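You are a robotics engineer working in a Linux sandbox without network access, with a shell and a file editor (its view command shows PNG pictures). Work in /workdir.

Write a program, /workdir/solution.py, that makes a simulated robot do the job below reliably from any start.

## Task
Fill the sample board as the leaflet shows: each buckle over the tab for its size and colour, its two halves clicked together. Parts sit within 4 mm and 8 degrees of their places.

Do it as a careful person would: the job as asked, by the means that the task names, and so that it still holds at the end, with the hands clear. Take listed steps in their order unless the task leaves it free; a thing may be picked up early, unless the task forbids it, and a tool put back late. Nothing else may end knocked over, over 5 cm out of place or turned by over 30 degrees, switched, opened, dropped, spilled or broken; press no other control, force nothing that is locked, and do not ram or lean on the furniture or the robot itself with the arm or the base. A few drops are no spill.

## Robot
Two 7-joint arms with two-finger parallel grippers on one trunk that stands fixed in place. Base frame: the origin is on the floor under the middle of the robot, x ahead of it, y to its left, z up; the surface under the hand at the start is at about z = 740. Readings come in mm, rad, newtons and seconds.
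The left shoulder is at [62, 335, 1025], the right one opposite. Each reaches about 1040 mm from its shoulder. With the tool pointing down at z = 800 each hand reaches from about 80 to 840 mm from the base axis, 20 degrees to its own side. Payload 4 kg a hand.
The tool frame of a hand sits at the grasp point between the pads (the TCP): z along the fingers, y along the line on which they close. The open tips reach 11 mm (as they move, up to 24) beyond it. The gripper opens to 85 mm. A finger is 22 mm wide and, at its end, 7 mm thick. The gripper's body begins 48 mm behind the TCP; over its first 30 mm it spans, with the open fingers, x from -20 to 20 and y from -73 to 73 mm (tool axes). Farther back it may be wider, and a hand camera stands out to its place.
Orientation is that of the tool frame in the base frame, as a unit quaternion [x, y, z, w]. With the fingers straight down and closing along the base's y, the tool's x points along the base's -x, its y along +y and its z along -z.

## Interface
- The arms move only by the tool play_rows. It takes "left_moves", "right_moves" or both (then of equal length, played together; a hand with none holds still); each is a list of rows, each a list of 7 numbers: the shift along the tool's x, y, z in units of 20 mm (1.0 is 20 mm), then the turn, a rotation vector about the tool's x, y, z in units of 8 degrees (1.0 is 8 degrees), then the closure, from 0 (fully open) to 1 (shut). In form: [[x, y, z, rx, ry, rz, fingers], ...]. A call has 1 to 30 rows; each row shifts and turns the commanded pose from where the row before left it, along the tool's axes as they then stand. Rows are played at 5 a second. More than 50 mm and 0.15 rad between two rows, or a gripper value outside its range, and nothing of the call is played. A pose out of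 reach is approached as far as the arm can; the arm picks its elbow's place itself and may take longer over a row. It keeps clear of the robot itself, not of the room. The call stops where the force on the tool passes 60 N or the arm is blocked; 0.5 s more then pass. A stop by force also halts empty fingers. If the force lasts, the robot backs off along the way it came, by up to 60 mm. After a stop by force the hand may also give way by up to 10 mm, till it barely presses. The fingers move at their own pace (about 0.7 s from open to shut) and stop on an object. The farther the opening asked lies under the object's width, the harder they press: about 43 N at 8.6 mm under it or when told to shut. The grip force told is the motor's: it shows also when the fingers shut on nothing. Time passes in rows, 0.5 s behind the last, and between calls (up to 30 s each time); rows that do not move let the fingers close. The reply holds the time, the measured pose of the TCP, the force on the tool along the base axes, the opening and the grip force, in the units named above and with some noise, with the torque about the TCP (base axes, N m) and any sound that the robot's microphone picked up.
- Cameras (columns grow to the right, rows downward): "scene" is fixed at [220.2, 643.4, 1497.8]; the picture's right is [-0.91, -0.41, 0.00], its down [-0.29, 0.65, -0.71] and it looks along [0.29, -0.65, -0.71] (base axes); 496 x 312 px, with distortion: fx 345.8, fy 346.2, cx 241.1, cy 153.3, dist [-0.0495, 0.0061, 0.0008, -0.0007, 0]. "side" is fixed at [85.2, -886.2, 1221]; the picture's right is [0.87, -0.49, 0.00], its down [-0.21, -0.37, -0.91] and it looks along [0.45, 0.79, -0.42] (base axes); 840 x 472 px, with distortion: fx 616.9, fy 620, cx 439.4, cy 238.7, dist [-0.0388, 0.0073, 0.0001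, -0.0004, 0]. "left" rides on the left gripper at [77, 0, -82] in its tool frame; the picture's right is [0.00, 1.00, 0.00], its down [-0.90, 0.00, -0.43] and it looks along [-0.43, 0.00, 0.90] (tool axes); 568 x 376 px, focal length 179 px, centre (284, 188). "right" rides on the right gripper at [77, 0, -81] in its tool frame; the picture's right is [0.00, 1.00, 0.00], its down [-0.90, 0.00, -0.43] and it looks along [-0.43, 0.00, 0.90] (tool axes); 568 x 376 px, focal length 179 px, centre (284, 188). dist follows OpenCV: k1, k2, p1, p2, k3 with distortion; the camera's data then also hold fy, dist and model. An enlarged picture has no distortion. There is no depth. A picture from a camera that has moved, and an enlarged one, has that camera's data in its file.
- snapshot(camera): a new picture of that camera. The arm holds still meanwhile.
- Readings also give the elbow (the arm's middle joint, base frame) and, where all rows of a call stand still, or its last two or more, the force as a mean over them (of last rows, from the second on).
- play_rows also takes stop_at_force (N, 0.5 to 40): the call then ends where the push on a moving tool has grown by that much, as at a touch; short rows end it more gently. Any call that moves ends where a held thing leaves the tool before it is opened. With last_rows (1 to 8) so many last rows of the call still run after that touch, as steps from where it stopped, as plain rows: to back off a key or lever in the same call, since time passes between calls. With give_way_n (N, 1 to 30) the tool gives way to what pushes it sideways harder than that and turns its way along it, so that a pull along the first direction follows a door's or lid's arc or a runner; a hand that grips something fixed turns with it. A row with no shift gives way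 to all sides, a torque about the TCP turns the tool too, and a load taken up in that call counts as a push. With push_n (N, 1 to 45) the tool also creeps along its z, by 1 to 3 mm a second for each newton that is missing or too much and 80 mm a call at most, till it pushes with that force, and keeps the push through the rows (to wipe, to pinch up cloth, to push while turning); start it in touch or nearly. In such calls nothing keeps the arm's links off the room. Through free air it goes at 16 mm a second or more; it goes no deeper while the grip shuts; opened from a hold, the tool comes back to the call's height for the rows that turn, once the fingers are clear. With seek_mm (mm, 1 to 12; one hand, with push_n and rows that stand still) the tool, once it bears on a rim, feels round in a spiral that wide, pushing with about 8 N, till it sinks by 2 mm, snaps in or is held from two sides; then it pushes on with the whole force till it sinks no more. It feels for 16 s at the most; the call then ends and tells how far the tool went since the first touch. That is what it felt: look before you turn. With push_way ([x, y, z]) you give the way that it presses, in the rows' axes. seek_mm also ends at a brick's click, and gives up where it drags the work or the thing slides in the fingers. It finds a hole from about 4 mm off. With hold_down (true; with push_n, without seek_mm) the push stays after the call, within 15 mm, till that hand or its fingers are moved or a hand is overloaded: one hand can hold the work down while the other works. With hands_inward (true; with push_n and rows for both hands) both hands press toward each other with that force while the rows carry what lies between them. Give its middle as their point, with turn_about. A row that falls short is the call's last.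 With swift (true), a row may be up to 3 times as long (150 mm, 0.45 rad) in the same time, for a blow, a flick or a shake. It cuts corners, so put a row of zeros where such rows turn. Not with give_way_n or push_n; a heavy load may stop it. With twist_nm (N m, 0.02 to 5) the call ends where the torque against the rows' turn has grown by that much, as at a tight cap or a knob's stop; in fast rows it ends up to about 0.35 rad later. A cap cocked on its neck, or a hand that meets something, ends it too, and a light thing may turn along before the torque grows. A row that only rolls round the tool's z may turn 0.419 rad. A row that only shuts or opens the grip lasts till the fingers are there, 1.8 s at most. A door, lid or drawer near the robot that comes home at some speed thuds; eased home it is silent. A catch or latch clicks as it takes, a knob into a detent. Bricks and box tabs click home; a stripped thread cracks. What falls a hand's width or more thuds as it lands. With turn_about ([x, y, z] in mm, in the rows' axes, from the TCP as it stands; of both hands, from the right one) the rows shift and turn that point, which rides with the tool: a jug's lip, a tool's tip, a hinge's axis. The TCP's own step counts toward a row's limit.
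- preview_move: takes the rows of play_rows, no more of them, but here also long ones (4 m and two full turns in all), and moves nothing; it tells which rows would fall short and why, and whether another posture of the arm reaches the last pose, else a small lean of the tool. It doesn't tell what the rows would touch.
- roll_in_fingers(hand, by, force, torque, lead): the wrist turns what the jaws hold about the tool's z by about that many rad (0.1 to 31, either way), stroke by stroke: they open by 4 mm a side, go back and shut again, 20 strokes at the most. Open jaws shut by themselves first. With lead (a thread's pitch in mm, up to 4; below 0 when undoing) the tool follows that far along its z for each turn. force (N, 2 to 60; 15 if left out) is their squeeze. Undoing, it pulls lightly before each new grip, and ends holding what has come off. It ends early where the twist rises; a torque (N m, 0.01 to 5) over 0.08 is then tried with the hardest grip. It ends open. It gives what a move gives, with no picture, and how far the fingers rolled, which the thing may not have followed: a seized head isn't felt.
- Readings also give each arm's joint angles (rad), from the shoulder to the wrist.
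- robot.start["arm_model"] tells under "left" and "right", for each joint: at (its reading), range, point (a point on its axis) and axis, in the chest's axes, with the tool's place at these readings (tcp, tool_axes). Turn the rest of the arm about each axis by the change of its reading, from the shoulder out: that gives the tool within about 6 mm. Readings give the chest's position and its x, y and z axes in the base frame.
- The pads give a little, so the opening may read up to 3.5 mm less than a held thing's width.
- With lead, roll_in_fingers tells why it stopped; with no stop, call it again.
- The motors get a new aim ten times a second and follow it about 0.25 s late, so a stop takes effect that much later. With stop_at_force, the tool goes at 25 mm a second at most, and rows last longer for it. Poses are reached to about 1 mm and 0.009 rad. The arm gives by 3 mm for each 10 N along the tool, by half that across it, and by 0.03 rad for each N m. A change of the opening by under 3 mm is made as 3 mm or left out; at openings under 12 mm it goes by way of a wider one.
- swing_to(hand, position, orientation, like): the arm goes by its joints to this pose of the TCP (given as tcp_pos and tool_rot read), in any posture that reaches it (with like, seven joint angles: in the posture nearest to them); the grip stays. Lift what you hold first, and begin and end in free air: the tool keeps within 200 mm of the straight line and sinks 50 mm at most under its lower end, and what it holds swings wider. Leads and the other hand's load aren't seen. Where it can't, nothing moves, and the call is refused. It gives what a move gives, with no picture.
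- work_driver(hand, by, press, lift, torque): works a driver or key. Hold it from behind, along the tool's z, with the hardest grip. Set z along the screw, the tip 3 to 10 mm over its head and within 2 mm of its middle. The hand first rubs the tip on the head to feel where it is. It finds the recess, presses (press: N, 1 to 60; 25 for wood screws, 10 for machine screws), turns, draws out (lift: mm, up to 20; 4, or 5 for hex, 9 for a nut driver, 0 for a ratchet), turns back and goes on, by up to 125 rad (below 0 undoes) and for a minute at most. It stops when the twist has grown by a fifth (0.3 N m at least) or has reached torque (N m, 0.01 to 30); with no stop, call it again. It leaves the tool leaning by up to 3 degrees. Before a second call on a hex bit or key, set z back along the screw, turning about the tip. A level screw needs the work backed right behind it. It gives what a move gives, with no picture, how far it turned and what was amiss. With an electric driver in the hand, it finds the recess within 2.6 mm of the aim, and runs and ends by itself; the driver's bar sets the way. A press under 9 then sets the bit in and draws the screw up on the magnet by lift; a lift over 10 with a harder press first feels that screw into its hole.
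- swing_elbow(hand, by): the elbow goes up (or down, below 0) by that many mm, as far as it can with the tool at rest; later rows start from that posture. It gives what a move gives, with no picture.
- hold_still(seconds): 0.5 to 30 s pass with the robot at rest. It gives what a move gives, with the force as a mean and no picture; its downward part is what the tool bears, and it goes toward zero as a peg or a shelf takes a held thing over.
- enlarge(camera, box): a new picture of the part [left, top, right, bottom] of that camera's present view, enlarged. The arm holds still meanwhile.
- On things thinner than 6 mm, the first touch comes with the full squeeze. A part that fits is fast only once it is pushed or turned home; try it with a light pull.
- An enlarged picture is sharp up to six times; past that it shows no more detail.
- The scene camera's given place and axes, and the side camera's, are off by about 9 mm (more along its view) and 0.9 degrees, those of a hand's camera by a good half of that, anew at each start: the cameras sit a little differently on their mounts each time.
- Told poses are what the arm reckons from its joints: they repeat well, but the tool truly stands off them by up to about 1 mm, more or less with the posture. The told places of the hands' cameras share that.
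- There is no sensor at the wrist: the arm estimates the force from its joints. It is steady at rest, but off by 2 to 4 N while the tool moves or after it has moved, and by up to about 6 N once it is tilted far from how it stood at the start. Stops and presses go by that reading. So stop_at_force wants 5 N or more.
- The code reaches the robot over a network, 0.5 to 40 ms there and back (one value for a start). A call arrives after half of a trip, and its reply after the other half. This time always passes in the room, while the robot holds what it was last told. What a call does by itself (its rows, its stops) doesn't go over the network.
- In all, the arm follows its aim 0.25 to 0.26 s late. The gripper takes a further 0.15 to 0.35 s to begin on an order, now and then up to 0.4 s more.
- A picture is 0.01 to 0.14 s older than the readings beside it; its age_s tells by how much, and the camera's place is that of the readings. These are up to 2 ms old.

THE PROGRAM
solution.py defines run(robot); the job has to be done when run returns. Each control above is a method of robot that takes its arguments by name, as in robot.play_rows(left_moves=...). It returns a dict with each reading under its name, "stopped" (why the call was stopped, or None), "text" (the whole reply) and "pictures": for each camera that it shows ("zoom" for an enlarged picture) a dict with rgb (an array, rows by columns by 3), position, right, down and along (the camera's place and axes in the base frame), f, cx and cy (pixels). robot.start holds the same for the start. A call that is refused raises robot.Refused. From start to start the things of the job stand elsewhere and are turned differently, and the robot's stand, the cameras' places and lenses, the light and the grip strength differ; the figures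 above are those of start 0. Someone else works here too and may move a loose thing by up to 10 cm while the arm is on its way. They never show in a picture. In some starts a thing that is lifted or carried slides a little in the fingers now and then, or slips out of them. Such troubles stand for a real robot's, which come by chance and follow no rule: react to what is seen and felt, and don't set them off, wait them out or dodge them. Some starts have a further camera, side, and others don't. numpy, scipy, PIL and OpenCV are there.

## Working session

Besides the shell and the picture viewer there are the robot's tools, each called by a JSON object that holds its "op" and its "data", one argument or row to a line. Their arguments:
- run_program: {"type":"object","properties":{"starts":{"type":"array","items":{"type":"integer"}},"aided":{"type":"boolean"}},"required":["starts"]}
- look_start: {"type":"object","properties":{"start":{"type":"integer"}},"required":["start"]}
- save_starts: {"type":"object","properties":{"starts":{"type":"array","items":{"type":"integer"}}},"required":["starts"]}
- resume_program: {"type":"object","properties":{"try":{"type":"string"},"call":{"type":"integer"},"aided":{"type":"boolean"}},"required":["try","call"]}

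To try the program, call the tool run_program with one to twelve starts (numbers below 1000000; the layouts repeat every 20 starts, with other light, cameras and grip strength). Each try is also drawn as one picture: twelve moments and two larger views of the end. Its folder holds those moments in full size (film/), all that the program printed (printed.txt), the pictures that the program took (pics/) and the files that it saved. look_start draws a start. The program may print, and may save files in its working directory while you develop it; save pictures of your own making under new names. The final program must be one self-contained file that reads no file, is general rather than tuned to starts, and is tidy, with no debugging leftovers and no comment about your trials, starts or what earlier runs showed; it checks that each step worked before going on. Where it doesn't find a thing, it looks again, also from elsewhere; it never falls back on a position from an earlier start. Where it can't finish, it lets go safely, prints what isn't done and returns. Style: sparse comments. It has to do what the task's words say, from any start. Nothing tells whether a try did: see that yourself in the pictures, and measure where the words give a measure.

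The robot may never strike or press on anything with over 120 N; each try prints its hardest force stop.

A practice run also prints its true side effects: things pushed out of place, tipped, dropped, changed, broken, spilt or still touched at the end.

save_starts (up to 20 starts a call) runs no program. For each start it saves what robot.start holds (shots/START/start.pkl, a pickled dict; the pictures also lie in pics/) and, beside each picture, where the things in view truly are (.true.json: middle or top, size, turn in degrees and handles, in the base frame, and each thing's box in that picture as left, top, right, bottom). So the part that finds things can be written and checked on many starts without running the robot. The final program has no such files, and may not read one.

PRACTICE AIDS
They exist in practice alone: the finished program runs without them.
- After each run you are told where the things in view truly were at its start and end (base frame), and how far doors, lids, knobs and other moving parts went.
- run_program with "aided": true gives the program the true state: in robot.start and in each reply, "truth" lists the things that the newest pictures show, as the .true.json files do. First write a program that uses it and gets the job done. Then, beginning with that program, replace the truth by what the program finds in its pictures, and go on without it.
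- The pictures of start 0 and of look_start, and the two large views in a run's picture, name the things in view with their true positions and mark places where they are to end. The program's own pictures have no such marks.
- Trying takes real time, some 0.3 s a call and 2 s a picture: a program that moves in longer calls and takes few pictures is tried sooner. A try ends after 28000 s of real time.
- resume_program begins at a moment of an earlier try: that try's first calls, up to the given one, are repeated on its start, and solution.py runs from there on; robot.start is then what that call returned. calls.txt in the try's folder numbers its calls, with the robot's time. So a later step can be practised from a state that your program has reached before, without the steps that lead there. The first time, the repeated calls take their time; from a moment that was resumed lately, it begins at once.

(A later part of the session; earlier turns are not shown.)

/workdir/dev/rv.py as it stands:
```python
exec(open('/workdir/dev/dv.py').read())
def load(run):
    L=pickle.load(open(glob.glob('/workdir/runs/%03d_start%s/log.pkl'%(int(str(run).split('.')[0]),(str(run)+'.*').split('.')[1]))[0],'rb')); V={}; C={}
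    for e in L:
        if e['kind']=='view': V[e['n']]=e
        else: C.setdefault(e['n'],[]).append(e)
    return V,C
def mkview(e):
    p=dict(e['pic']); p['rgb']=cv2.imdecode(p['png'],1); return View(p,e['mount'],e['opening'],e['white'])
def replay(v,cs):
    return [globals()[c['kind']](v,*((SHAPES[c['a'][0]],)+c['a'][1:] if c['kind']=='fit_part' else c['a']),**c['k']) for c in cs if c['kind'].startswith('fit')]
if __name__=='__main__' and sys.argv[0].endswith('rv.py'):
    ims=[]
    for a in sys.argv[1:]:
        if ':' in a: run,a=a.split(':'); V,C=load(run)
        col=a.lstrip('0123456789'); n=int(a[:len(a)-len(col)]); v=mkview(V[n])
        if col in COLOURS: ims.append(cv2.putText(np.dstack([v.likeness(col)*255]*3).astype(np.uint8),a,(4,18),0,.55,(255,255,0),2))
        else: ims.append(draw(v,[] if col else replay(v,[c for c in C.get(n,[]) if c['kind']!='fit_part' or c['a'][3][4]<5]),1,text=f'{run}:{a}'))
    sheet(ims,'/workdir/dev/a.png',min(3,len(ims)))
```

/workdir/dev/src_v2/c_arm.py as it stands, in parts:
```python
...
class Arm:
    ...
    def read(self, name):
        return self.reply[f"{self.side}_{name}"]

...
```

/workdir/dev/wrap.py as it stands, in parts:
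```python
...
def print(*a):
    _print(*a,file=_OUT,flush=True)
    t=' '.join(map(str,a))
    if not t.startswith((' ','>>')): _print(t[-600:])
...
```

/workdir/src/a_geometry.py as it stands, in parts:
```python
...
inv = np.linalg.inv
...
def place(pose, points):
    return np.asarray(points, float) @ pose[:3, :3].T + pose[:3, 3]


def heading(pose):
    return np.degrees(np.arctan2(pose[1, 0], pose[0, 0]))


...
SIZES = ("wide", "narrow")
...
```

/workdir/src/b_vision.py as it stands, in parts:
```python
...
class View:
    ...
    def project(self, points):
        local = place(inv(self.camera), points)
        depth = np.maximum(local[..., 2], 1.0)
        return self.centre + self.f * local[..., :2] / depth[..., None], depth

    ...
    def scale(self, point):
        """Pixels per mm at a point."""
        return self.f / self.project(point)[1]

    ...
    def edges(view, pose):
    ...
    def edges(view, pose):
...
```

```bash
cd /workdir; for s in 9 11 17 18 2 6; do echo == $s; grep -A12 "BEFORE" runs/015_start$s/trace.txt >/dev/null; grep "BEFORE\|AFTER\|Trying\|STOPPED\| grip 0 ->" runs/015_start$s/trace.txt | grep -v "dropped" | sed 's/Trying again: //' | uniq -c | cut -c1-130 | sed 's/^ *//' ; done | head -170
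```

```text
== 9
1   the wide teal clip was not gripped as meant
3   a finger met something beside the wide teal clip
1   BEFORE wide teal clip [([10.0, -134.0, 6.0], -82.0, 93, [740.0, 774.0])]
1     r grip 0 -> 48.3 N 26.0 z 773.6 F [0.8, -0.3, 0.8]
1   AFTER wide teal clip [([27.0, -278.0, 4.0], -89.0, 90, [748.0, 763.0])]
2   a finger met something beside the narrow teal body
4   a finger met something beside the narrow teal clip
1   BEFORE narrow teal clip [([-32.0, -151.0, 1.0], -86.0, 89, [739.0, 764.0])]
1     r grip 0 -> 15.9 N 25.4 z 781.6 F [0.9, -5.2, 15.2]
1     STOPPED stopped in row 3 (right hand): the held thing left the tool; the commanded pose is now the measured one
1   AFTER narrow teal clip [([-32.0, -144.0, -1.0], -87.0, 89, [740.0, 761.0])]
1   stopped in row 3 (right hand): the held thing left the tool; the commanded pose is now the measured one
2   a finger met something beside the narrow teal clip
1   BEFORE narrow teal clip [([-32.0, -144.0, -1.0], -87.0, 89, [740.0, 761.0])]
1     r grip 0 -> 55.9 N 23.2 z 760.8 F [-0.1, -0.2, 5.8]
1   AFTER narrow teal clip [([27.0, -225.0, 3.0], 1.0, 90, [748.0, 760.0])]
4   a finger met something beside the narrow red clip
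1   BEFORE narrow red clip [([18.0, -145.0, 0.0], -88.0, 90, [740.0, 763.0])]
1     r grip 0 -> 34.8 N 25.7 z 774.4 F [0.3, 1.0, -0.1]
1   AFTER narrow red clip [([-18.0, -227.0, 3.0], -89.0, 90, [748.0, 760.0])]
== 11
4   a finger met something beside the wide black body
1   BEFORE wide black body [([71.0, 153.0, 4.0], -90.0, 90, [740.0, 767.0])]
1     l grip 0 -> 48.5 N 38.0 z 772.2 F [1.6, 1.1, -1.9]
1   AFTER wide black body [([27.0, 284.0, 5.0], -90.0, 90, [748.0, 763.0])]
1   the narrow teal body was not found
1   BEFORE narrow teal body [([-44.0, -48.0, 15.0], -16.0, 90, [750.0, 783.0])]
1     r grip 0 -> 12.4 N 39.3 z 781.1 F [0.4, 1.3, -1.4]
1   AFTER narrow teal body [([23.0, -202.0, 3.0], -90.0, 90, [748.0, 760.0])]
4   a finger met something beside the narrow red body
1   BEFORE narrow red body [([7.0, 140.0, 2.0], -85.0, 88, [740.0, 765.0])]
1     l grip 0 -> 34.9 N 38.0 z 773.7 F [2.3, -0.3, 1.6]
1   AFTER narrow red body [([26.0, 223.0, 4.0], -89.0, 90, [748.0, 760.0])]
4   the narrow red clip was not gripped as meant
1   BEFORE narrow red clip [([-19.0, -142.0, 4.0], -92.0, 90, [748.0, 763.0])]
1     r grip 0 -> 33.7 N 39.1 z 774.1 F [0.5, 1.4, 0.0]
1   AFTER narrow red clip [([-63.0, -227.0, 3.0], -91.0, 90, [748.0, 760.0])]
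2   the narrow red clip could not be made out
1   BEFORE narrow red clip [([-63.0, -227.0, 3.0], -91.0, 90, [748.0, 760.0])]
1     r grip 0 -> 56.4 N 38.3 z 770.1 F [-0.6, 2.0, -0.2]
1   AFTER narrow red clip [([-64.0, -227.0, 3.0], -1.0, 90, [748.0, 760.0])]
4   a finger met something beside the narrow black clip
1   BEFORE narrow black clip [([-6.0, -148.0, 2.0], -88.0, 90, [740.0, 765.0])]
1     r grip 0 -> 17.7 N 39.3 z 785.0 F [-2.6, -1.2, 20.7]
1   AFTER narrow black clip [([-19.0, -312.0, 3.0], 90.0, 90, [748.0, 760.0])]
== 17
2   a finger met something beside the narrow teal clip
2   the narrow teal clip could not be made out
1   BEFORE narrow teal clip [([-46.0, -149.0, 1.0], -92.0, 90, [740.0, 762.0])]
1     STOPPED stopped in row 3 (right hand): the force on the tool passed its limit at 60 N (the readings are from after the
1     r grip 0 -> 0.0 N 25.0 z 776.1 F [-0.5, 1.3, 0.7]
1   AFTER narrow teal clip [([-46.0, -142.0, -4.0], -91.0, 90, [740.0, 752.0])]
1   the fingers missed the narrow teal clip
2   a finger met something beside the narrow teal clip
1   BEFORE narrow teal clip [([-46.0, -142.0, -4.0], -91.0, 90, [740.0, 752.0])]
1     r grip 0 -> 56.0 N 38.4 z 760.0 F [0.3, -0.2, 3.2]
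1   AFTER narrow teal clip [([26.0, -225.0, 4.0], 0.0, 90, [748.0, 760.0])]
2   the narrow red clip was not gripped as meant
2   the narrow red clip could not be made out
1   BEFORE narrow red clip [([-1.0, -149.0, -4.0], -88.0, 90, [740.0, 752.0])]
1     r grip 0 -> 33.3 N 38.7 z 773.4 F [-0.5, -0.8, -1.1]
1     STOPPED stopped in row 6 (right hand): the held thing left the tool; the commanded pose is now the measured one
1   AFTER narrow red clip [([-15.0, -228.0, 4.0], -89.0, 90, [748.0, 760.0])]
1   stopped in row 6 (right hand): the held thing left the tool; the commanded pose is now the measured one
2   the narrow black clip was not gripped as meant
1     STOPPED stopped in row 11 (right hand): the held thing left the tool; the commanded pose is now the measured one
1   stopped in row 11 (right hand): the held thing left the tool; the commanded pose is now the measured one
== 18
2   the wide black body could not be made out
1   the narrow red body was not gripped as meant
1   the narrow red body was not found
1   BEFORE narrow red body [([-33.0, 21.0, 16.0], 98.0, 90, [750.0, 783.0])]
1     l grip 0 -> 12.4 N 26.1 z 788.5 F [0.8, 0.3, -1.0]
1   AFTER narrow red body [([26.0, 358.0, 5.0], -90.0, 90, [748.0, 760.0])]
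1   the narrow red clip was not found
1   BEFORE narrow red clip [([-16.0, -140.0, 6.0], -28.0, 90, [740.0, 773.0])]
1     r grip 0 -> 12.4 N 25.3 z 775.6 F [1.2, 1.2, 0.6]
1   AFTER narrow red clip [([-19.0, -202.0, 4.0], 89.0, 90, [748.0, 760.0])]
== 2
4   a finger met something beside the wide red body
1   BEFORE wide red body [([-24.0, 154.0, 6.0], -92.0, 88, [740.0, 770.0])]
1     l grip 0 -> 48.4 N 32.6 z 772.6 F [0.8, 2.1, -0.8]
1   AFTER wide red body [([-21.0, 228.0, 6.0], -89.0, 90, [748.0, 763.0])]
2   a finger met something beside the wide teal clip
2   a finger met something beside the narrow black body
4   a finger met something beside the narrow teal clip
1   BEFORE narrow teal clip [([-104.0, -130.0, 7.0], -76.0, 96, [740.0, 774.0])]
1     r grip 0 -> 12.5 N 33.1 z 774.0 F [1.0, -2.0, -0.3]
1   AFTER narrow teal clip [([27.0, -200.0, 4.0], -91.0, 90, [748.0, 760.0])]
== 6
1   the wide black body was not gripped as meant
4   a finger met something beside the narrow black body
1   BEFORE narrow black body [([24.0, 140.0, 4.0], -88.0, 89, [740.0, 766.0])]
1     l grip 0 -> 0.0 N 20.2 z 781.1 F [-0.7, 0.1, 0.0]
1   AFTER narrow black body [([23.0, 149.0, -3.0], -89.0, 90, [740.0, 752.0])]
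1   the fingers missed the narrow black body
1   the narrow black body was not gripped as meant
4   a finger met something beside the narrow teal clip
1   BEFORE narrow teal clip [([60.0, -147.0, 1.0], -91.0, 89, [740.0, 761.0])]
1     r grip 0 -> 12.4 N 26.2 z 781.6 F [-3.0, -8.9, 16.9]
1     STOPPED stopped in row 3 (right hand): the held thing left the tool; the commanded pose is now the measured one
1   AFTER narrow teal clip [([60.0, -144.0, -0.0], -90.0, 89, [740.0, 761.0])]
1   stopped in row 3 (right hand): the held thing left the tool; the commanded pose is now the measured one
2   a finger met something beside the narrow teal clip
1   BEFORE narrow teal clip [([60.0, -144.0, -0.0], -90.0, 89, [740.0, 761.0])]
1     r grip 0 -> 55.9 N 26.4 z 760.0 F [-2.5, 1.4, 3.6]
1   AFTER narrow teal clip [([27.0, -224.0, 4.0], 0.0, 90, [748.0, 760.0])]
4   a finger met something beside the narrow red clip
1   BEFORE narrow red clip [([-23.0, -146.0, 1.0], -80.0, 85, [738.0, 765.0])]
1     r grip 0 -> 16.8 N 27.4 z 780.7 F [-0.9, -6.4, 17.4]
1     STOPPED stopped in row 3 (right hand): the held thing left the tool; the commanded pose is now the measured one
1   AFTER narrow red clip [([-25.0, -140.0, -0.0], -86.0, 88, [739.0, 762.0])]
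1   stopped in row 3 (right hand): the held thing left the tool; the commanded pose is now the measured one
2   a finger met something beside the narrow red clip
1   BEFORE narrow red clip [([-25.0, -140.0, -0.0], -86.0, 88, [739.0, 762.0])]
1     r grip 0 -> 55.9 N 27.0 z 769.3 F [0.1, 1.2, 0.3]
1   AFTER narrow red clip [([-17.0, -227.0, 4.0], 0.0, 90, [748.0, 760.0])]
4   a finger met something beside the narrow black clip
1   BEFORE narrow black clip [([45.0, -146.0, 1.0], -96.0, 88, [739.0, 763.0])]
1     r grip 0 -> 34.0 N 26.6 z 773.3 F [-0.1, 0.7, 0.3]
1   AFTER narrow black clip [([-15.0, -341.0, 4.0], -90.0, 90, [748.0, 760.0])]
```

View /workdir/runs/015_start18/film.png

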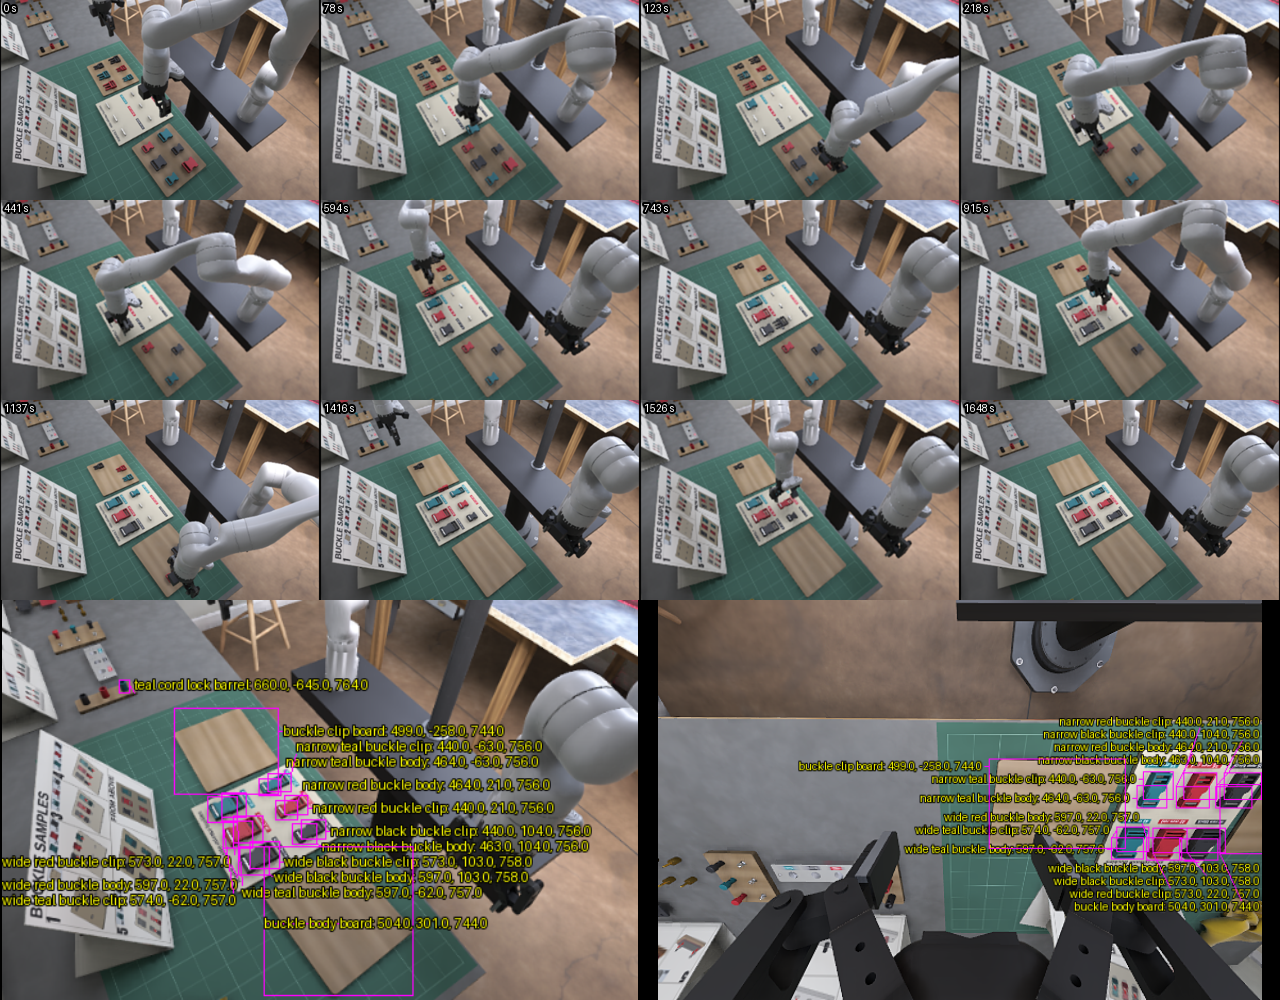

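```bash
cd /workdir; f=runs/015_start11/trace.txt; n=$(grep -n "AFTER narrow red clip" $f | head -1 | cut -d: -f1); sed -n "$((n-50)),$((n+62))p" $f | grep -v "align\|search_parts\|find_patches" | cut -c1-150
```

```text
    plan right (-6, True, 33, 3) tilt 0 layby
    #182 fit_part red 496.2 -171.6 749.2 0.0 0.0 -1.6 | d 0.6 0.5 0.7 0.0 0.0 0.5 | s 0.62 n 120
    #182 fit_part red 499.2 -170.9 740.4 0.0 0.0 -3.0 | d -0.9 1.2 -0.1 0.0 0.0 -0.9 | s 0.33 n 74
    #182 fit_part red 495.7 -170.9 750.3 4.5 0.1 -1.8 | d 0.2 1.1 1.7 4.5 0.2 0.2 | s 0.69 n 148
    #182 fit_part red 495.6 -170.9 750.4 4.7 0.2 -1.9 | d 5.1 1.1 -1.8 4.6 -14.7 0.8 | s 0.70 n 149
    #182 fit_part red 495.8 -171.2 750.4 3.1 -1.4 -1.9 | d 0.6 0.9 -3.9 3.2 13.6 -0.2 | s 0.67 n 145
    #182 fit_part red 495.6 -170.9 750.4 4.8 0.1 -1.9 | d 2.8 -1.3 -3.1 -10.2 0.2 0.2 | s 0.63 n 134
    #182 fit_part red 496.1 -171.9 750.3 -2.3 -2.3 -1.4 | d 3.3 2.5 -2.9 12.8 -2.4 0.4 | s 0.59 n 129
>> search narrow red clip t=1236 call 828
>> survey t=1236 call 828
    #183 fit_part red 495.5 -172.2 748.6 0.0 0.0 -1.2 | d -0.3 -0.3 0.0 0.0 0.0 -1.2 | s 0.67 n 94
    #183 fit_part red 496.2 -171.6 740.5 -0.0 0.0 -1.8 | d -1.2 0.4 0.0 -0.0 0.0 -1.8 | s 0.45 n 62
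    plan right (-6, True, 33, 3) tilt 0 layby
    #184 fit_part red 495.9 -171.5 749.3 0.0 0.0 -1.7 | d 0.4 0.8 0.8 0.0 0.0 -0.5 | s 0.60 n 127
    #184 fit_part red 499.2 -170.7 740.4 0.0 0.0 -2.8 | d -0.8 1.6 -0.1 0.0 0.0 -1.6 | s 0.30 n 68
    #184 fit_part red 495.6 -170.8 750.6 4.8 0.1 -1.7 | d 0.1 1.5 2.0 4.8 0.2 -0.5 | s 0.71 n 152
    #184 fit_part red 495.6 -171.1 750.3 2.8 0.0 -1.8 | d 5.2 1.1 -1.9 2.8 -14.9 -0.3 | s 0.70 n 149
    #184 fit_part red 495.7 -171.2 750.6 2.4 -1.2 -1.8 | d 0.6 1.1 -3.7 2.3 13.8 -1.0 | s 0.71 n 152
    #184 fit_part red 495.5 -170.7 750.6 5.1 0.1 -1.8 | d 2.9 -0.8 -3.0 -9.9 0.0 -0.6 | s 0.67 n 143
    #184 fit_part red 495.9 -171.5 750.5 -0.0 -1.4 -1.5 | d 3.2 3.1 -2.5 15.0 -1.4 -0.5 | s 0.60 n 132
    r feel False off 0.7 0.1 -0.8 0.1 -0.1 -0.1 F [-0.3, 2.8, -0.1]
    r grip 23 -> 33.2 N 35.8 z 775.6 F [-0.5, 2.8, 0.4]
    #185 fit_part red 495.6 -170.0 750.9 2.8 -0.2 -2.3 | d 0.2 0.3 -0.1 0.4 1.0 -0.6 | s 0.55 n 81
    #185 fit_part red 495.6 -170.1 750.8 2.7 -0.4 -1.9 | d 0.2 0.2 -0.1 0.4 0.8 -0.2 | s 0.56 n 84
    #185 fit_part red 495.1 -170.0 751.2 3.0 0.7 -2.1 | d -0.5 0.3 1.7 0.7 -13.1 -0.3 | s 0.53 n 79
    #185 fit_part red 497.2 -170.1 750.7 2.5 -6.9 -2.2 | d 1.5 0.3 -2.4 0.2 9.3 -0.4 | s 0.56 n 87
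  Trying again: the narrow red clip was not gripped as meant
>> withdraw t=1247 call 837
    r grip 41 -> 41.1 N 0.1 z 775.6 F [-0.3, 3.1, -0.3]
  BEFORE narrow red clip [([-19.0, -142.0, 4.0], -92.0, 90, [748.0, 763.0])]
>> lay_flat narrow red clip t=1250 call 840
>> survey t=1250 call 840
    #186 fit_part black 524.2 -388.5 748.4 -0.0 0.0 0.8 | d 0.2 0.5 -0.1 -0.0 0.0 -0.5 | s 0.65 n 83
    #186 fit_part black 526.0 -391.5 740.6 -0.0 0.0 1.2 | d -0.6 0.1 0.0 -0.0 0.0 -0.1 | s 0.68 n 84
    #186 fit_part black 524.6 -389.8 747.1 -5.3 -0.4 -0.7 | d 0.6 -0.9 -1.6 -5.3 -0.3 -2.0 | s 0.76 n 98
    #186 fit_part black 522.4 -389.9 748.1 -10.2 10.6 -2.9 | d 3.0 -2.5 -4.7 -9.4 -4.2 -5.4 | s 0.79 n 103
    #186 fit_part black 524.4 -388.1 751.0 0.1 -6.4 0.9 | d -0.3 -0.8 -3.0 -0.0 8.6 -0.4 | s 0.75 n 97
    #186 fit_part black 524.0 -387.0 750.4 7.8 -1.9 2.3 | d 1.6 -2.0 -2.9 -7.2 -1.8 1.2 | s 0.75 n 83
    #186 fit_part black 523.3 -389.8 748.3 -10.4 6.0 -1.7 | d 0.9 0.5 -5.5 4.6 6.4 -2.2 | s 0.76 n 100
    #186 fit_part red 495.0 -170.0 748.7 0.0 0.0 -1.6 | d -0.8 -0.3 0.2 0.0 0.0 -1.6 | s 0.73 n 92
    #186 fit_part red 495.7 -164.8 740.6 0.0 -0.0 -2.1 | d -1.8 0.4 0.1 0.0 -0.0 -2.1 | s 0.50 n 59
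>> grab narrow red clip t=1252 call 842
    r feel True off -0.0 -0.6 9.0 0.1 0.2 0.1 F [0.2, 0.6, 1.0]
    r grip 0 -> 33.7 N 39.1 z 774.1 F [0.5, 1.4, 0.0]
    r feel True off 0.2 -0.2 8.1 -0.0 -0.1 -0.2 F [-0.7, 2.1, -1.6]
    r grip 85 -> 85.2 N 0.1 z 772.7 F [-0.8, 2.0, -1.5]
  AFTER narrow red clip [([-63.0, -227.0, 3.0], -91.0, 90, [748.0, 760.0])]
>> bring narrow red clip t=1277 call 854
>> search narrow red clip t=1277 call 854
>> survey t=1277 call 854
    #188 fit_part black 524.5 -388.5 748.4 0.0 0.0 1.2 | d 1.1 0.2 -0.1 0.0 0.0 5.0 | s 0.85 n 82
    #188 fit_part red 450.9 -255.6 748.5 0.0 0.0 -0.3 | d -0.2 -0.2 -0.0 0.0 0.0 -0.3 | s 0.83 n 117
    plan right (-1.0, False, 56, 3) tilt 0 layby
    #189 fit_part red 451.4 -255.1 749.1 -0.0 0.0 -1.1 | d 0.5 0.5 0.6 -0.0 0.0 -0.8 | s 0.60 n 144
    #189 fit_part red 449.6 -260.2 740.5 -0.0 0.1 -0.3 | d -1.3 -0.2 -0.1 -0.0 0.1 -0.1 | s 0.29 n 73
    #189 fit_part red 451.5 -254.5 749.9 1.4 0.2 -1.0 | d 0.6 1.1 1.4 1.4 0.2 -0.7 | s 0.64 n 152
    #189 fit_part red 451.4 -254.6 749.8 1.4 0.8 -1.3 | d 2.9 -1.7 -3.0 1.5 -14.2 -0.9 | s 0.61 n 144
    #189 fit_part red 451.4 -253.9 750.8 2.1 -2.3 0.5 | d -1.8 -1.1 -2.8 2.2 12.7 0.5 | s 0.59 n 141
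    #189 fit_part red 451.3 -252.0 753.8 7.8 0.8 -1.4 | d 0.4 -0.6 0.2 -7.2 0.7 -1.2 | s 0.49 n 117
    #189 fit_part red 451.6 -254.5 750.0 1.3 0.1 -1.0 | d 0.6 0.9 -3.7 16.3 0.2 -0.7 | s 0.60 n 142
>> search narrow red clip t=1283 call 858
>> survey t=1283 call 858
    #190 fit_part black 524.4 -388.3 748.4 0.0 0.0 1.3 | d -0.0 0.2 -0.1 0.0 0.0 0.1 | s 0.86 n 83
    #190 fit_part red 450.9 -255.6 748.4 0.0 -0.0 -0.4 | d -0.3 0.0 -0.1 0.0 -0.0 -0.4 | s 0.90 n 128
    plan right (-1.0, False, 56, 3) tilt 0 layby
    #191 fit_part red 451.5 -255.2 749.2 -0.0 0.1 -1.2 | d 0.6 0.3 0.6 -0.0 0.1 -0.9 | s 0.59 n 140
    #191 fit_part red 449.7 -260.3 740.6 -0.0 0.1 -0.1 | d -1.1 -0.4 0.0 -0.0 0.0 0.3 | s 0.24 n 60
    #191 fit_part red 451.7 -254.4 750.3 1.3 0.1 -1.0 | d 0.8 1.1 1.9 1.3 0.1 -0.6 | s 0.62 n 149
    #191 fit_part red 451.5 -254.5 750.2 1.3 0.6 -1.3 | d 3.0 -1.7 -2.6 1.4 -14.3 -0.7 | s 0.62 n 148
    #191 fit_part red 451.5 -253.8 751.2 2.3 -2.7 0.7 | d -1.5 -1.0 -2.4 2.4 12.3 0.8 | s 0.59 n 138
    #191 fit_part red 451.4 -251.8 754.3 8.0 0.8 -1.4 | d 0.5 -0.4 0.7 -7.0 0.7 -1.1 | s 0.49 n 116
    #191 fit_part red 451.7 -254.5 750.2 1.1 0.1 -1.0 | d 0.8 0.7 -3.4 16.1 0.2 -0.5 | s 0.62 n 150
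>> search narrow red clip t=1292 call 862
>> survey t=1292 call 862
    #192 fit_part black 524.5 -388.5 748.5 0.0 0.0 1.4 | d 0.2 -0.3 -0.1 0.0 0.0 0.1 | s 0.89 n 83
    #192 fit_part red 451.0 -255.6 748.4 0.0 0.0 -0.6 | d -0.1 -0.1 -0.1 0.0 0.0 -0.6 | s 0.85 n 121
    plan right (-1.0, False, 56, 3) tilt 0 layby
    #193 fit_part red 451.3 -255.2 749.2 0.0 -0.0 -1.0 | d 0.3 0.4 0.6 0.0 -0.0 -0.4 | s 0.64 n 163
    #193 fit_part red 449.6 -259.5 740.6 0.0 -0.0 -0.8 | d -1.5 0.4 0.0 0.0 -0.0 -0.2 | s 0.30 n 73
    #193 fit_part red 451.5 -254.6 750.0 1.3 -0.0 -0.9 | d 0.4 1.0 1.5 1.3 -0.0 -0.3 | s 0.60 n 141
    #193 fit_part red 451.2 -254.8 749.7 1.2 1.0 -1.5 | d 2.7 -1.9 -3.2 1.3 -14.0 -0.7 | s 0.61 n 146
    #193 fit_part red 451.5 -254.3 750.4 2.1 -0.2 -0.6 | d -1.9 -1.4 -3.2 2.1 14.8 -0.3 | s 0.60 n 144
    #193 fit_part red 451.2 -251.9 754.1 8.3 0.8 -1.3 | d 0.1 -0.4 0.5 -6.7 0.8 -0.8 | s 0.52 n 120
    #193 fit_part red 451.4 -254.7 749.9 1.1 0.1 -0.9 | d 0.4 0.7 -3.8 16.1 0.1 -0.3 | s 0.66 n 159
>> search narrow red clip t=1301 call 866
>> survey t=1301 call 866
    #194 fit_part black 524.6 -388.2 748.4 0.0 0.0 1.4 | d 0.1 0.2 -0.1 0.0 0.0 -0.0 | s 0.86 n 79
    #194 fit_part red 451.1 -255.3 748.4 0.0 0.0 -0.7 | d -0.2 0.3 -0.1 0.0 0.0 -0.7 | s 0.90 n 128
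    plan right (-1.0, False, 56, 3) tilt 0 layby
    #195 fit_part red 451.2 -255.5 749.2 -0.0 0.0 -1.1 | d 0.1 -0.2 0.7 -0.0 0.0 -0.5 | s 0.59 n 141
    #195 fit_part red 449.6 -259.3 740.8 -0.1 -0.0 -2.3 | d -1.6 0.4 0.3 -0.1 -0.0 -1.6 | s 0.32 n 81
    #195 fit_part red 451.4 -254.5 750.4 1.9 0.1 -0.8 | d 0.2 0.8 2.0 1.9 0.1 -0.2 | s 0.63 n 149
    #195 fit_part red 451.2 -254.7 750.2 1.5 0.5 -1.1 | d 2.5 -2.2 -2.7 1.6 -14.5 -0.3 | s 0.62 n 147
    #195 fit_part red 451.2 -254.1 751.2 2.2 -2.1 0.5 | d -2.1 -1.6 -2.3 2.4 12.9 0.9 | s 0.60 n 140
    #195 fit_part red 451.0 -252.0 754.3 8.2 1.2 -1.5 | d -0.1 -0.8 0.8 -6.8 1.1 -1.0 | s 0.50 n 116
    #195 fit_part red 451.3 -254.7 750.3 1.4 0.1 -0.9 | d 0.2 0.3 -3.4 16.4 0.2 -0.2 | s 0.66 n 158
  Trying again: the narrow red clip could not be made out
>> withdraw t=1310 call 870
    r grip 70 -> 70.4 N 0.0 z 812.0 F [-0.3, 0.3, -2.0]
>> bring narrow red clip t=1314 call 872
>> search narrow red clip t=1314 call 872
>> survey t=1314 call 872
    #196 fit_part black 524.7 -388.7 748.5 0.0 0.0 1.5 | d 0.1 -0.5 -0.1 0.0 0.0 0.1 | s 0.83 n 78
    #196 fit_part red 451.0 -255.7 748.4 0.0 0.0 -0.6 | d -0.3 -0.4 -0.1 0.0 0.0 -0.6 | s 0.89 n 129
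```

```bash
cd /workdir; cat dev/zv.py; python dev/zv.py 15.11:189.0 15.11:185.0 15.11:184.0; grep -c . runs/015_start11/trace.txt; grep "centre_on\|CAL" runs/015_start11/trace.txt | cut -c1-100
```

```text
# zoomed overlays: python dev/zv.py RUN.START:N[.k] ...
exec(open('/workdir/dev/rv.py').read().split("if __name__")[0])
ims=[]
for a in sys.argv[1:]:
    if ':' in a: run,a=a.split(':'); V,C=load(run)
    n,k=(list(map(int,a.split('.')))+[0])[:2]; v=mkview(V[n]); c=[c for c in C[n] if c['kind']=='fit_part'][k]; f=replay(v,[c])[0]
    px=v.project(corners_of(moved(SHAPES[c['a'][0]].pieces,f.pose)))[0]; m=(px.min(0)+px.max(0))/2; r=(px.max(0)-px.min(0)).max()*.65; K=max(1,int(round(200/r)))
    im=draw(v,[f],K); im=cv2.getRectSubPix(im,(int(2*r*K),)*2,tuple(((m+.5)*K).tolist())); im=cv2.resize(im,(400,400),interpolation=cv2.INTER_AREA)
    ims.append(cv2.putText(im,'%s:%s s%.2f'%(run,a,f.support),(4,18),0,.55,(255,255,0),2))
sheet(ims,'/workdir/dev/a.png',min(4,len(ims)))
1882
  CAL mount -0.5 0.7 -0.3 0.1 -0.3 -0.4 board 514.4 -29.3 750.5 0.0 0.0 0.2 scatter 0.22 6
  CAL mount 5.2 -1.0 -2.3 -0.0 -0.1 -0.4 board 514.5 -30.4 749.6 0.0 0.0 0.0 scatter 0.15 6
    r centre_on 0.4 0.1 -24.0 0.2 0.0 -0.1
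    r centre_on 0.1 0.0 -24.6 1.0 0.1 -0.7
    r centre_on 0.2 0.2 -24.8 1.7 0.0 -0.5
    l centre_on 0.3 -0.4 -24.2 -0.1 -0.0 0.1
    l centre_on 0.2 -0.2 -24.2 -0.6 1.5 0.2
    l centre_on 0.2 -0.1 -24.2 -0.8 1.7 0.2
    l centre_on 0.3 0.1 -23.5 0.2 -0.6 -0.4
    l centre_on 0.4 0.0 -23.9 0.0 -0.5 0.1
    l centre_on 0.4 0.0 -23.9 0.1 -0.4 0.1
    r centre_on 1.6 -0.1 -25.2 -0.1 -0.6 -0.6
    r centre_on 0.6 -0.0 -25.3 -0.1 -0.1 -0.5
    r centre_on 0.9 -0.2 -25.5 -0.4 -0.4 -0.2
    r centre_on 1.7 0.1 -25.3 -0.2 -0.1 -0.2
    r centre_on 1.5 -0.1 -24.5 -0.8 -0.2 0.1
    r centre_on 1.2 0.1 -25.7 0.7 -0.6 -0.2
    r centre_on 0.6 0.1 -24.9 1.1 -0.1 -0.1
    r centre_on 1.5 -0.1 -25.4 -0.3 -0.9 -0.2
    r centre_on 0.8 -0.1 -24.8 -0.3 -0.4 -0.2
    r centre_on 1.2 0.0 -24.2 -0.5 -0.4 0.3
    r centre_on 0.9 -0.0 -23.8 -0.5 0.0 0.4
    r centre_on 1.0 0.0 -25.0 -0.1 -0.1 0.1
    l centre_on -0.2 -0.0 -24.4 0.2 0.7 0.1
    r centre_on 1.0 0.0 -25.3 0.3 -0.3 -0.0
    r centre_on 1.1 0.1 -25.3 0.4 -0.4 -0.0
    l centre_on -0.0 0.1 -24.8 -0.5 -0.1 0.0
    l centre_on 0.3 0.1 -25.0 0.3 0.1 0.3
    l centre_on 0.2 -0.0 -24.9 -0.0 0.1 0.2
    l centre_on -0.0 -0.1 -24.6 0.1 -0.5 0.0
    l centre_on 0.3 0.1 -25.6 0.1 0.4 0.1
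    l centre_on 0.2 -0.0 -25.4 0.1 0.4 0.1
    r centre_on 0.9 -0.1 -25.0 0.1 0.3 -0.1
    r centre_on -0.7 0.3 -25.2 0.0 0.1 -0.5
    r centre_on -0.1 0.1 -26.0 0.3 -0.3 -0.3
    r centre_on 0.4 -0.3 -26.2 -0.5 -0.0 0.2
    r centre_on 0.8 0.0 -25.2 0.1 -0.2 -0.3
    r centre_on -0.8 -0.0 -25.9 0.2 0.1 0.0
    r centre_on -0.6 -0.0 -26.2 0.1 -0.3 0.0
    r centre_on 0.8 0.1 -25.1 0.3 0.2 -0.1
    r centre_on 2.2 -0.0 -25.6 0.1 -0.4 -0.2
    r centre_on 0.6 -0.0 -25.7 -0.2 -0.0 -0.1
    r centre_on 1.0 0.1 -26.2 0.2 -0.3 -0.0
    l centre_on 0.7 -0.2 -25.6 -0.1 -0.3 -0.1
```

View /workdir/dev/a.png

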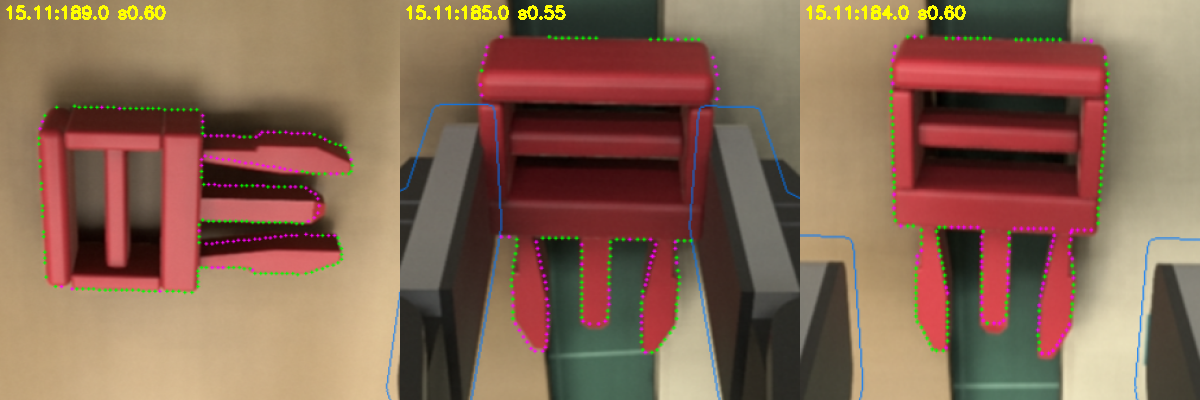

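```bash
cd /workdir; cat > dev/ss.py <<'E'
exec(open('/workdir/dev/rv.py').read().split("if __name__")[0])
import collections
R=collections.defaultdict(list)
for d in sorted(sum((glob.glob(f'/workdir/runs/{int(r):03d}_start*') for r in sys.argv[1:]),[])):
    run='%d.%s'%(int(d.split('/')[-1][:3]),d.split('start')[1]); V,C=load(run)
    for n,cs in C.items():
        best={}
        for c in cs:
            if c['kind']=='fit_part':
                k=(c['a'][0],c['a'][1]); best[k]=max(best.get(k,0),c['r'][1])
        z=V[n]['tcp'][2,3]; held=abs(V[n]['opening']-46)<2 or abs(V[n]['opening']-33)<2
        kind='held' if held else 'close' if z<840 else 'far'
        for k,s in best.items():
            if s>.45: R[k[0],kind].append((s,run,n,k[1]))
for k in sorted(R):
    a=np.array([x[0] for x in R[k]]); print(k,len(a),np.percentile(a,[2,10,50,90]).round(2),[(round(x[0],2),x[1],x[2],x[3][0]) for x in sorted(R[k])[:4]] if k[1]!='far' else '')
E
python dev/ss.py 12 13 | sed 's/np.float64//g'; echo; python dev/ss.py 15 | grep "clip" | sed 's/np.float64//g'; grep -n "narrow red clip" runs/015_start11/trace.txt | head -3
```

```text
(('narrow', 'body'), 'close') 214 [0.81 0.85 0.91 0.97] [((0.79), '13.114', 72, 'r'), ((0.79), '12.3', 124, 'b'), ((0.8), '12.1', 81, 't'), ((0.81), '13.114', 67, 't')]
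(('narrow', 'body'), 'far') 67 [0.8  0.82 0.93 0.97] 
(('narrow', 'body'), 'held') 172 [0.84 0.88 0.95 0.98] [((0.79), '12.5', 90, 't'), ((0.81), '13.114', 68, 't'), ((0.82), '13.114', 73, 'r'), ((0.83), '12.5', 89, 't')]
(('narrow', 'buckle'), 'far') 42 [0.86 0.9  0.95 0.98] 
(('narrow', 'clip'), 'close') 178 [0.79 0.83 0.9  0.94] [((0.7), '13.107', 84, 't'), ((0.75), '13.107', 94, 'r'), ((0.79), '13.104', 107, 'b'), ((0.79), '13.104', 97, 'r')]
(('narrow', 'clip'), 'far') 83 [0.64 0.71 0.85 0.92] 
(('narrow', 'clip'), 'held') 128 [0.74 0.77 0.86 0.9 ] [((0.71), '13.104', 85, 't'), ((0.73), '13.104', 110, 'b'), ((0.74), '13.107', 97, 'r'), ((0.74), '13.107', 107, 'b')]
(('wide', 'body'), 'close') 220 [0.8  0.85 0.9  0.95] [((0.77), '12.3', 20, 't'), ((0.78), '12.3', 70, 'b'), ((0.78), '13.114', 21, 'r'), ((0.79), '12.3', 26, 't')]
(('wide', 'body'), 'far') 47 [0.72 0.78 0.92 0.97] 
(('wide', 'body'), 'held') 181 [0.81 0.85 0.95 1.  ] [((0.78), '12.3', 27, 't'), ((0.79), '12.0', 49, 'r'), ((0.79), '12.5', 39, 't'), ((0.8), '13.112', 49, 'r')]
(('wide', 'buckle'), 'far') 42 [0.85 0.89 0.96 0.98] 
(('wide', 'clip'), 'close') 172 [0.8  0.85 0.92 0.97] [((0.74), '13.107', 49, 'r'), ((0.78), '13.107', 39, 't'), ((0.78), '13.107', 43, 't'), ((0.79), '13.107', 53, 'r')]
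(('wide', 'clip'), 'far') 44 [0.8  0.83 0.92 0.97] 
(('wide', 'clip'), 'held') 128 [0.81 0.86 0.91 0.95] [((0.69), '13.104', 60, 'b'), ((0.77), '13.107', 62, 'b'), ((0.8), '12.5', 35, 't'), ((0.81), '12.1', 74, 'b')]

(('narrow', 'clip'), 'close') 218 [0.6  0.64 0.84 0.92] [((0.51), '15.17', 212, 'b'), ((0.53), '15.17', 209, 'b'), ((0.57), '15.17', 176, 'r'), ((0.59), '15.6', 220, 'b')]
(('narrow', 'clip'), 'far') 321 [0.63 0.67 0.82 0.94] 
(('narrow', 'clip'), 'held') 77 [0.59 0.75 0.85 0.89] [((0.49), '15.11', 174, 'r'), ((0.56), '15.11', 185, 'r'), ((0.61), '15.11', 180, 'r'), ((0.65), '15.11', 177, 'r')]
(('wide', 'clip'), 'close') 111 [0.7  0.82 0.9  0.97] [((0.48), '15.17', 52, 't'), ((0.54), '15.17', 50, 't'), ((0.7), '15.18', 69, 't'), ((0.72), '15.18', 70, 't')]
(('wide', 'clip'), 'far') 68 [0.47 0.67 0.86 0.96] 
(('wide', 'clip'), 'held') 66 [0.76 0.83 0.89 0.94] [((0.7), '15.2', 76, 'r'), ((0.76), '15.18', 83, 'r'), ((0.77), '15.11', 96, 'b'), ((0.81), '15.17', 72, 'r')]
1242:>> bring narrow red clip t=1157 call 767
1255:>> into_lay_by narrow red clip t=1173 call 779
1258:  DROP narrow red clip [([-19.0, -145.0, 4.0], -92.0, 90, [748.0, 763.0])]
```

```bash
cd /workdir; sed -n 1242,1275p runs/015_start11/trace.txt | grep -v "align\|search_parts" | cut -c1-130; python dev/zv.py 15.11:170.0 15.11:171.0 15.17:212.0 15.17:176.0 15.6:220.0 13.104:85.0 13.107:84.0 13.104:110.0
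```

```text
>> bring narrow red clip t=1157 call 767
    plan right (-14, True, 33, 8) tilt 0 layby
    #169 fit_part red 420.7 -307.8 748.7 0.0 0.0 1.2 | d -4.6 -2.4 0.2 0.0 0.0 1.5 | s 0.81 n 179
    plan right (-14, True, 33, 8) tilt 0 layby
    #170 fit_part red 420.5 -308.1 748.7 0.0 0.1 1.1 | d -0.4 -0.2 0.2 0.0 0.1 -0.1 | s 0.83 n 167
    r feel False off -0.1 0.3 0.9 -0.0 -0.2 0.3 F [0.8, 2.4, 0.2]
    r grip 23 -> 33.2 N 35.2 z 774.5 F [0.0, 2.2, 0.2]
    #171 fit_part red 420.7 -307.2 749.3 0.1 0.2 1.2 | d 0.7 0.3 0.5 0.1 0.1 -0.0 | s 0.76 n 107
    #171 fit_part red 420.7 -307.2 749.3 0.1 0.2 1.3 | d 0.7 0.3 0.5 0.2 0.1 0.0 | s 0.74 n 102
    #171 fit_part red 420.7 -307.2 749.3 0.1 0.2 1.3 | d 0.0 0.3 4.3 0.2 -14.9 0.1 | s 0.70 n 97
    #171 fit_part red 420.7 -307.2 749.3 0.1 0.2 1.3 | d 0.3 0.3 -3.3 0.2 15.1 0.1 | s 0.72 n 99
    r centre_on 0.8 0.0 -25.2 0.1 -0.2 -0.3
>> into_lay_by narrow red clip t=1173 call 779
    r grip 47 -> 47.3 N 0.0 z 820.0 F [-0.3, 2.0, -1.0]
    r grip 23 -> 23.1 N 0.1 z 860.3 F [0.0, 1.1, -0.8]
  DROP narrow red clip [([-19.0, -145.0, 4.0], -92.0, 90, [748.0, 763.0])]
  Trying again: dropped
>> withdraw t=1180 call 784
    r grip 31 -> 31.3 N 0.1 z 860.3 F [0.1, 0.9, -0.9]
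>> bring narrow red clip t=1184 call 786
>> search narrow red clip t=1184 call 786
>> survey t=1184 call 786
    #172 fit_part red 495.5 -173.5 748.6 0.0 0.0 -1.1 | d -0.5 0.1 0.1 0.0 0.0 -1.1 | s 0.65 n 93
    #172 fit_part red 496.2 -173.9 740.6 0.0 0.0 -0.8 | d -1.5 -0.2 0.1 0.0 0.0 -0.8 | s 0.66 n 92
    plan right (-14, True, 33, 8) tilt 0 layby
    #173 fit_part red 495.8 -173.0 749.3 0.0 0.0 -1.6 | d 0.2 0.5 0.8 0.0 0.0 -0.5 | s 0.66 n 131
    #173 fit_part red 499.6 -172.5 740.5 0.0 0.0 -2.8 | d -1.0 1.2 -0.0 0.0 0.0 -1.7 | s 0.30 n 63
    #173 fit_part red 495.8 -172.5 750.1 4.1 0.2 -1.9 | d 0.3 1.0 1.5 4.1 0.2 -0.8 | s 0.71 n 142
    #173 fit_part red 495.7 -172.4 750.2 4.4 0.2 -1.8 | d 5.6 1.1 -1.9 4.5 -14.7 -0.1 | s 0.68 n 135
    #173 fit_part red 495.7 -172.4 750.4 4.3 -0.3 -1.9 | d 0.7 1.0 -3.9 4.2 14.7 -1.3 | s 0.68 n 141
    #173 fit_part red 495.5 -172.3 750.5 4.8 0.0 -1.8 | d 3.0 -1.2 -3.0 -10.2 -0.0 -0.7 | s 0.68 n 134
    #173 fit_part red 495.9 -173.1 750.2 -0.4 -1.4 -1.5 | d 3.5 2.8 -2.9 14.7 -1.3 -0.5 | s 0.61 n 128
```

View /workdir/dev/a.png

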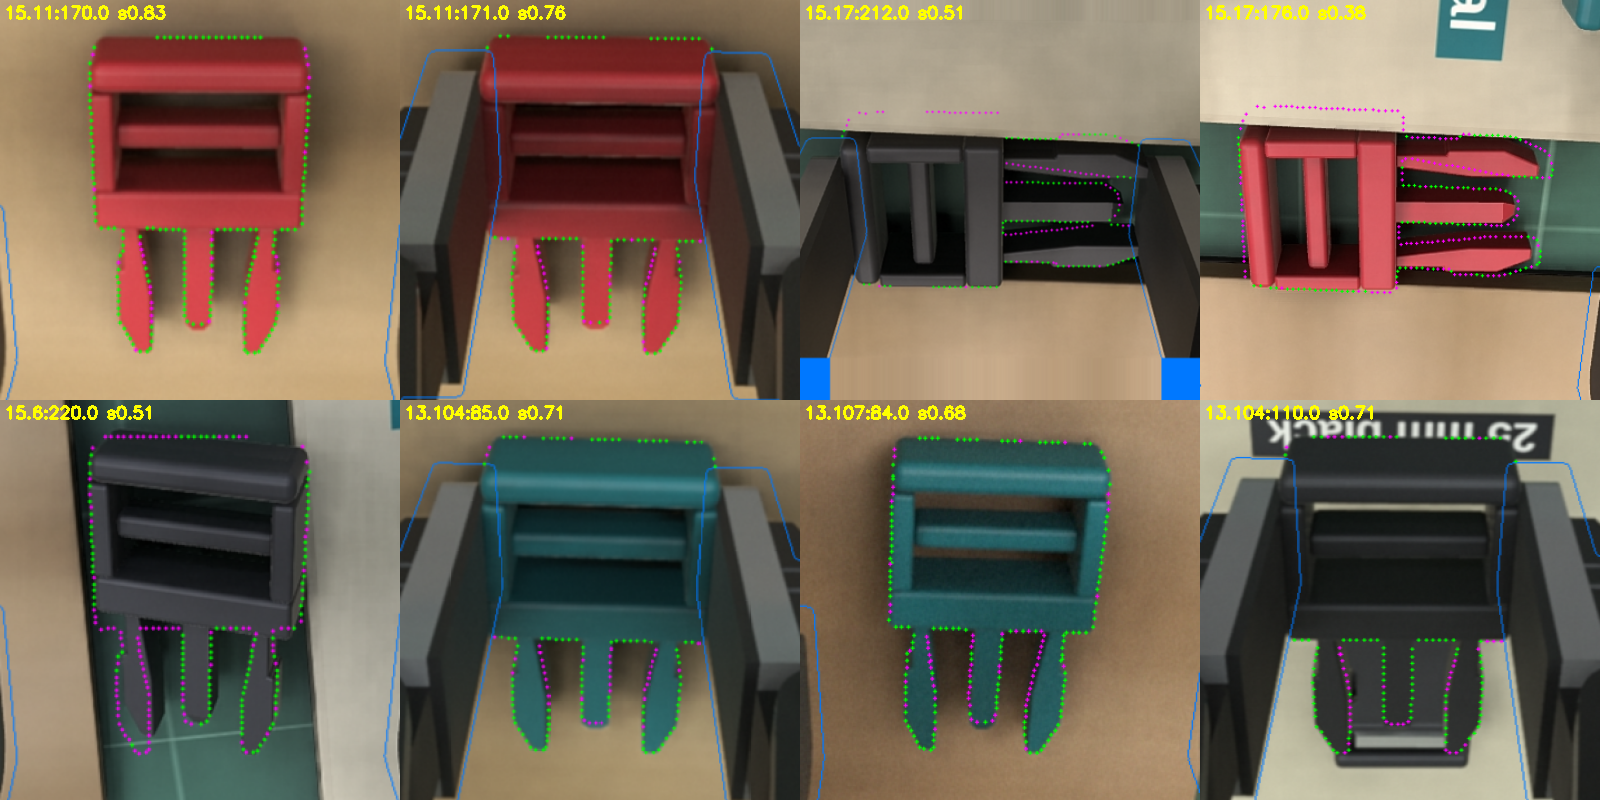

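```bash
cd /workdir; cat > dev/res.py <<'E'
exec(open('/workdir/dev/rv.py').read().split("if __name__")[0])
import collections
from multiprocessing import Pool
def cases(runs):
    out=[]
    for d in sorted(sum((glob.glob(f'/workdir/runs/{int(r):03d}_start*') for r in runs),[])):
        run='%d.%s'%(int(d.split('/')[-1][:3]),d.split('start')[1]); V,C=load(run)
        for n,cs in C.items():
            if V[n]['tcp'][2,3]>840: continue
            best={}
            for c in cs:
                if c['kind']=='fit_part':
                    k=(c['a'][0],c['a'][1])
                    if k not in best or c['r'][1]>best[k]['r'][1]+.05: best[k]=c
            out+=[(run,n,V[n],c) for c in best.values() if c['r'][1]>.55]
    return out
def one(x):
    run,n,e,c=x; v=mkview(e); f=replay(v,[c])[0]
    if f.found is None: return None
    p=v.project(place(f.pose,f.edges.points))[0]
    miss=((f.targets-p)*f.edges.normals).sum(1)/v.scale(place(f.pose,f.edges.points))
    yaw=heading(inv(v.hand)@f.pose)
    return c['a'][0],f.edges.points,miss,f.found,f.support,yaw,run,n
if __name__=='__main__':
    cs=[x for x in cases(sys.argv[1:]) if x[3]['a'][0][1]=='clip']
    with Pool(8) as P: R=[r for r in P.map(one,cs) if r]
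    pickle.dump(R,open('/workdir/dev/res.pkl','wb'))
    for size in SIZES:
      for side in (0,1):
        A=[r for r in R if r[0][0]==size and (abs(abs(r[5])-90)<30)==side]
        if not A: continue
        print('==',size,'side' if side else 'along',len(A),'support',np.percentile([r[4] for r in A],[2,10,50]).round(3))
        P=np.vstack([r[1] for r in A]); M=np.concatenate([r[2] for r in A]); F=np.concatenate([r[3] for r in A])
        G=collections.defaultdict(list)
        for p,m,f in zip(P,M,F): G[(int(p[0]//4*4),round(abs(p[1])/2)*2,'top' if p[2]>6.5 else 'low')].append((m,f))
        for k in sorted(G):
            g=np.array(G[k])
            if len(g)>len(A)*.8 and (abs(np.median(g[:,0]))>.17 or g[:,1].mean()<.7): print(k,'n/view %.1f miss %.2f found %.2f'%(len(g)/len(A),np.median(g[:,0]),g[:,1].mean()))
E
nproc; python dev/res.py 12 13 15
```

```text
2
== wide along 343 support [0.78 0.83 0.9 ]
(8, 16, 'low') n/view 3.4 miss 0.30 found 0.63
(12, 16, 'low') n/view 4.8 miss 0.28 found 0.54
(16, 14, 'low') n/view 5.8 miss 0.20 found 0.70
== wide side 132 support [0.81 0.86 0.95]
(-8, 22, 'top') n/view 2.8 miss -0.12 found 0.65
== narrow along 437 support [0.7  0.76 0.86]
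(4, 10, 'low') n/view 1.2 miss -0.17 found 0.65
(8, 10, 'low') n/view 6.1 miss -0.20 found 0.57
(12, 8, 'low') n/view 3.8 miss -0.28 found 0.48
(12, 10, 'low') n/view 1.9 miss -0.27 found 0.49
(16, 8, 'low') n/view 5.5 miss -0.16 found 0.47
(20, 0, 'top') n/view 2.5 miss 0.20 found 0.59
(20, 2, 'top') n/view 1.6 miss 0.47 found 0.07
(20, 8, 'low') n/view 5.4 miss 0.14 found 0.69
== narrow side 160 support [0.59 0.64 0.9 ]
(0, 2, 'low') n/view 1.2 miss 0.14 found 0.55
(0, 2, 'top') n/view 1.0 miss 0.01 found 0.66
(0, 10, 'low') n/view 1.1 miss 0.05 found 0.30
(0, 10, 'top') n/view 1.0 miss 0.29 found 0.19
(0, 12, 'low') n/view 1.3 miss 0.11 found 0.60
(4, 2, 'low') n/view 0.9 miss 0.17 found 0.74
(4, 10, 'low') n/view 0.9 miss 0.05 found 0.25
(4, 10, 'top') n/view 0.9 miss 0.37 found 0.12
(4, 12, 'low') n/view 1.0 miss 0.16 found 0.51
(8, 10, 'low') n/view 0.8 miss 0.19 found 0.24
(8, 10, 'top') n/view 0.9 miss 0.40 found 0.10
(20, 8, 'top') n/view 0.8 miss 0.13 found 0.60
(24, 8, 'low') n/view 1.2 miss -0.05 found 0.56
(24, 8, 'top') n/view 1.4 miss 0.05 found 0.66
(24, 10, 'top') n/view 1.0 miss -0.08 found 0.67
```

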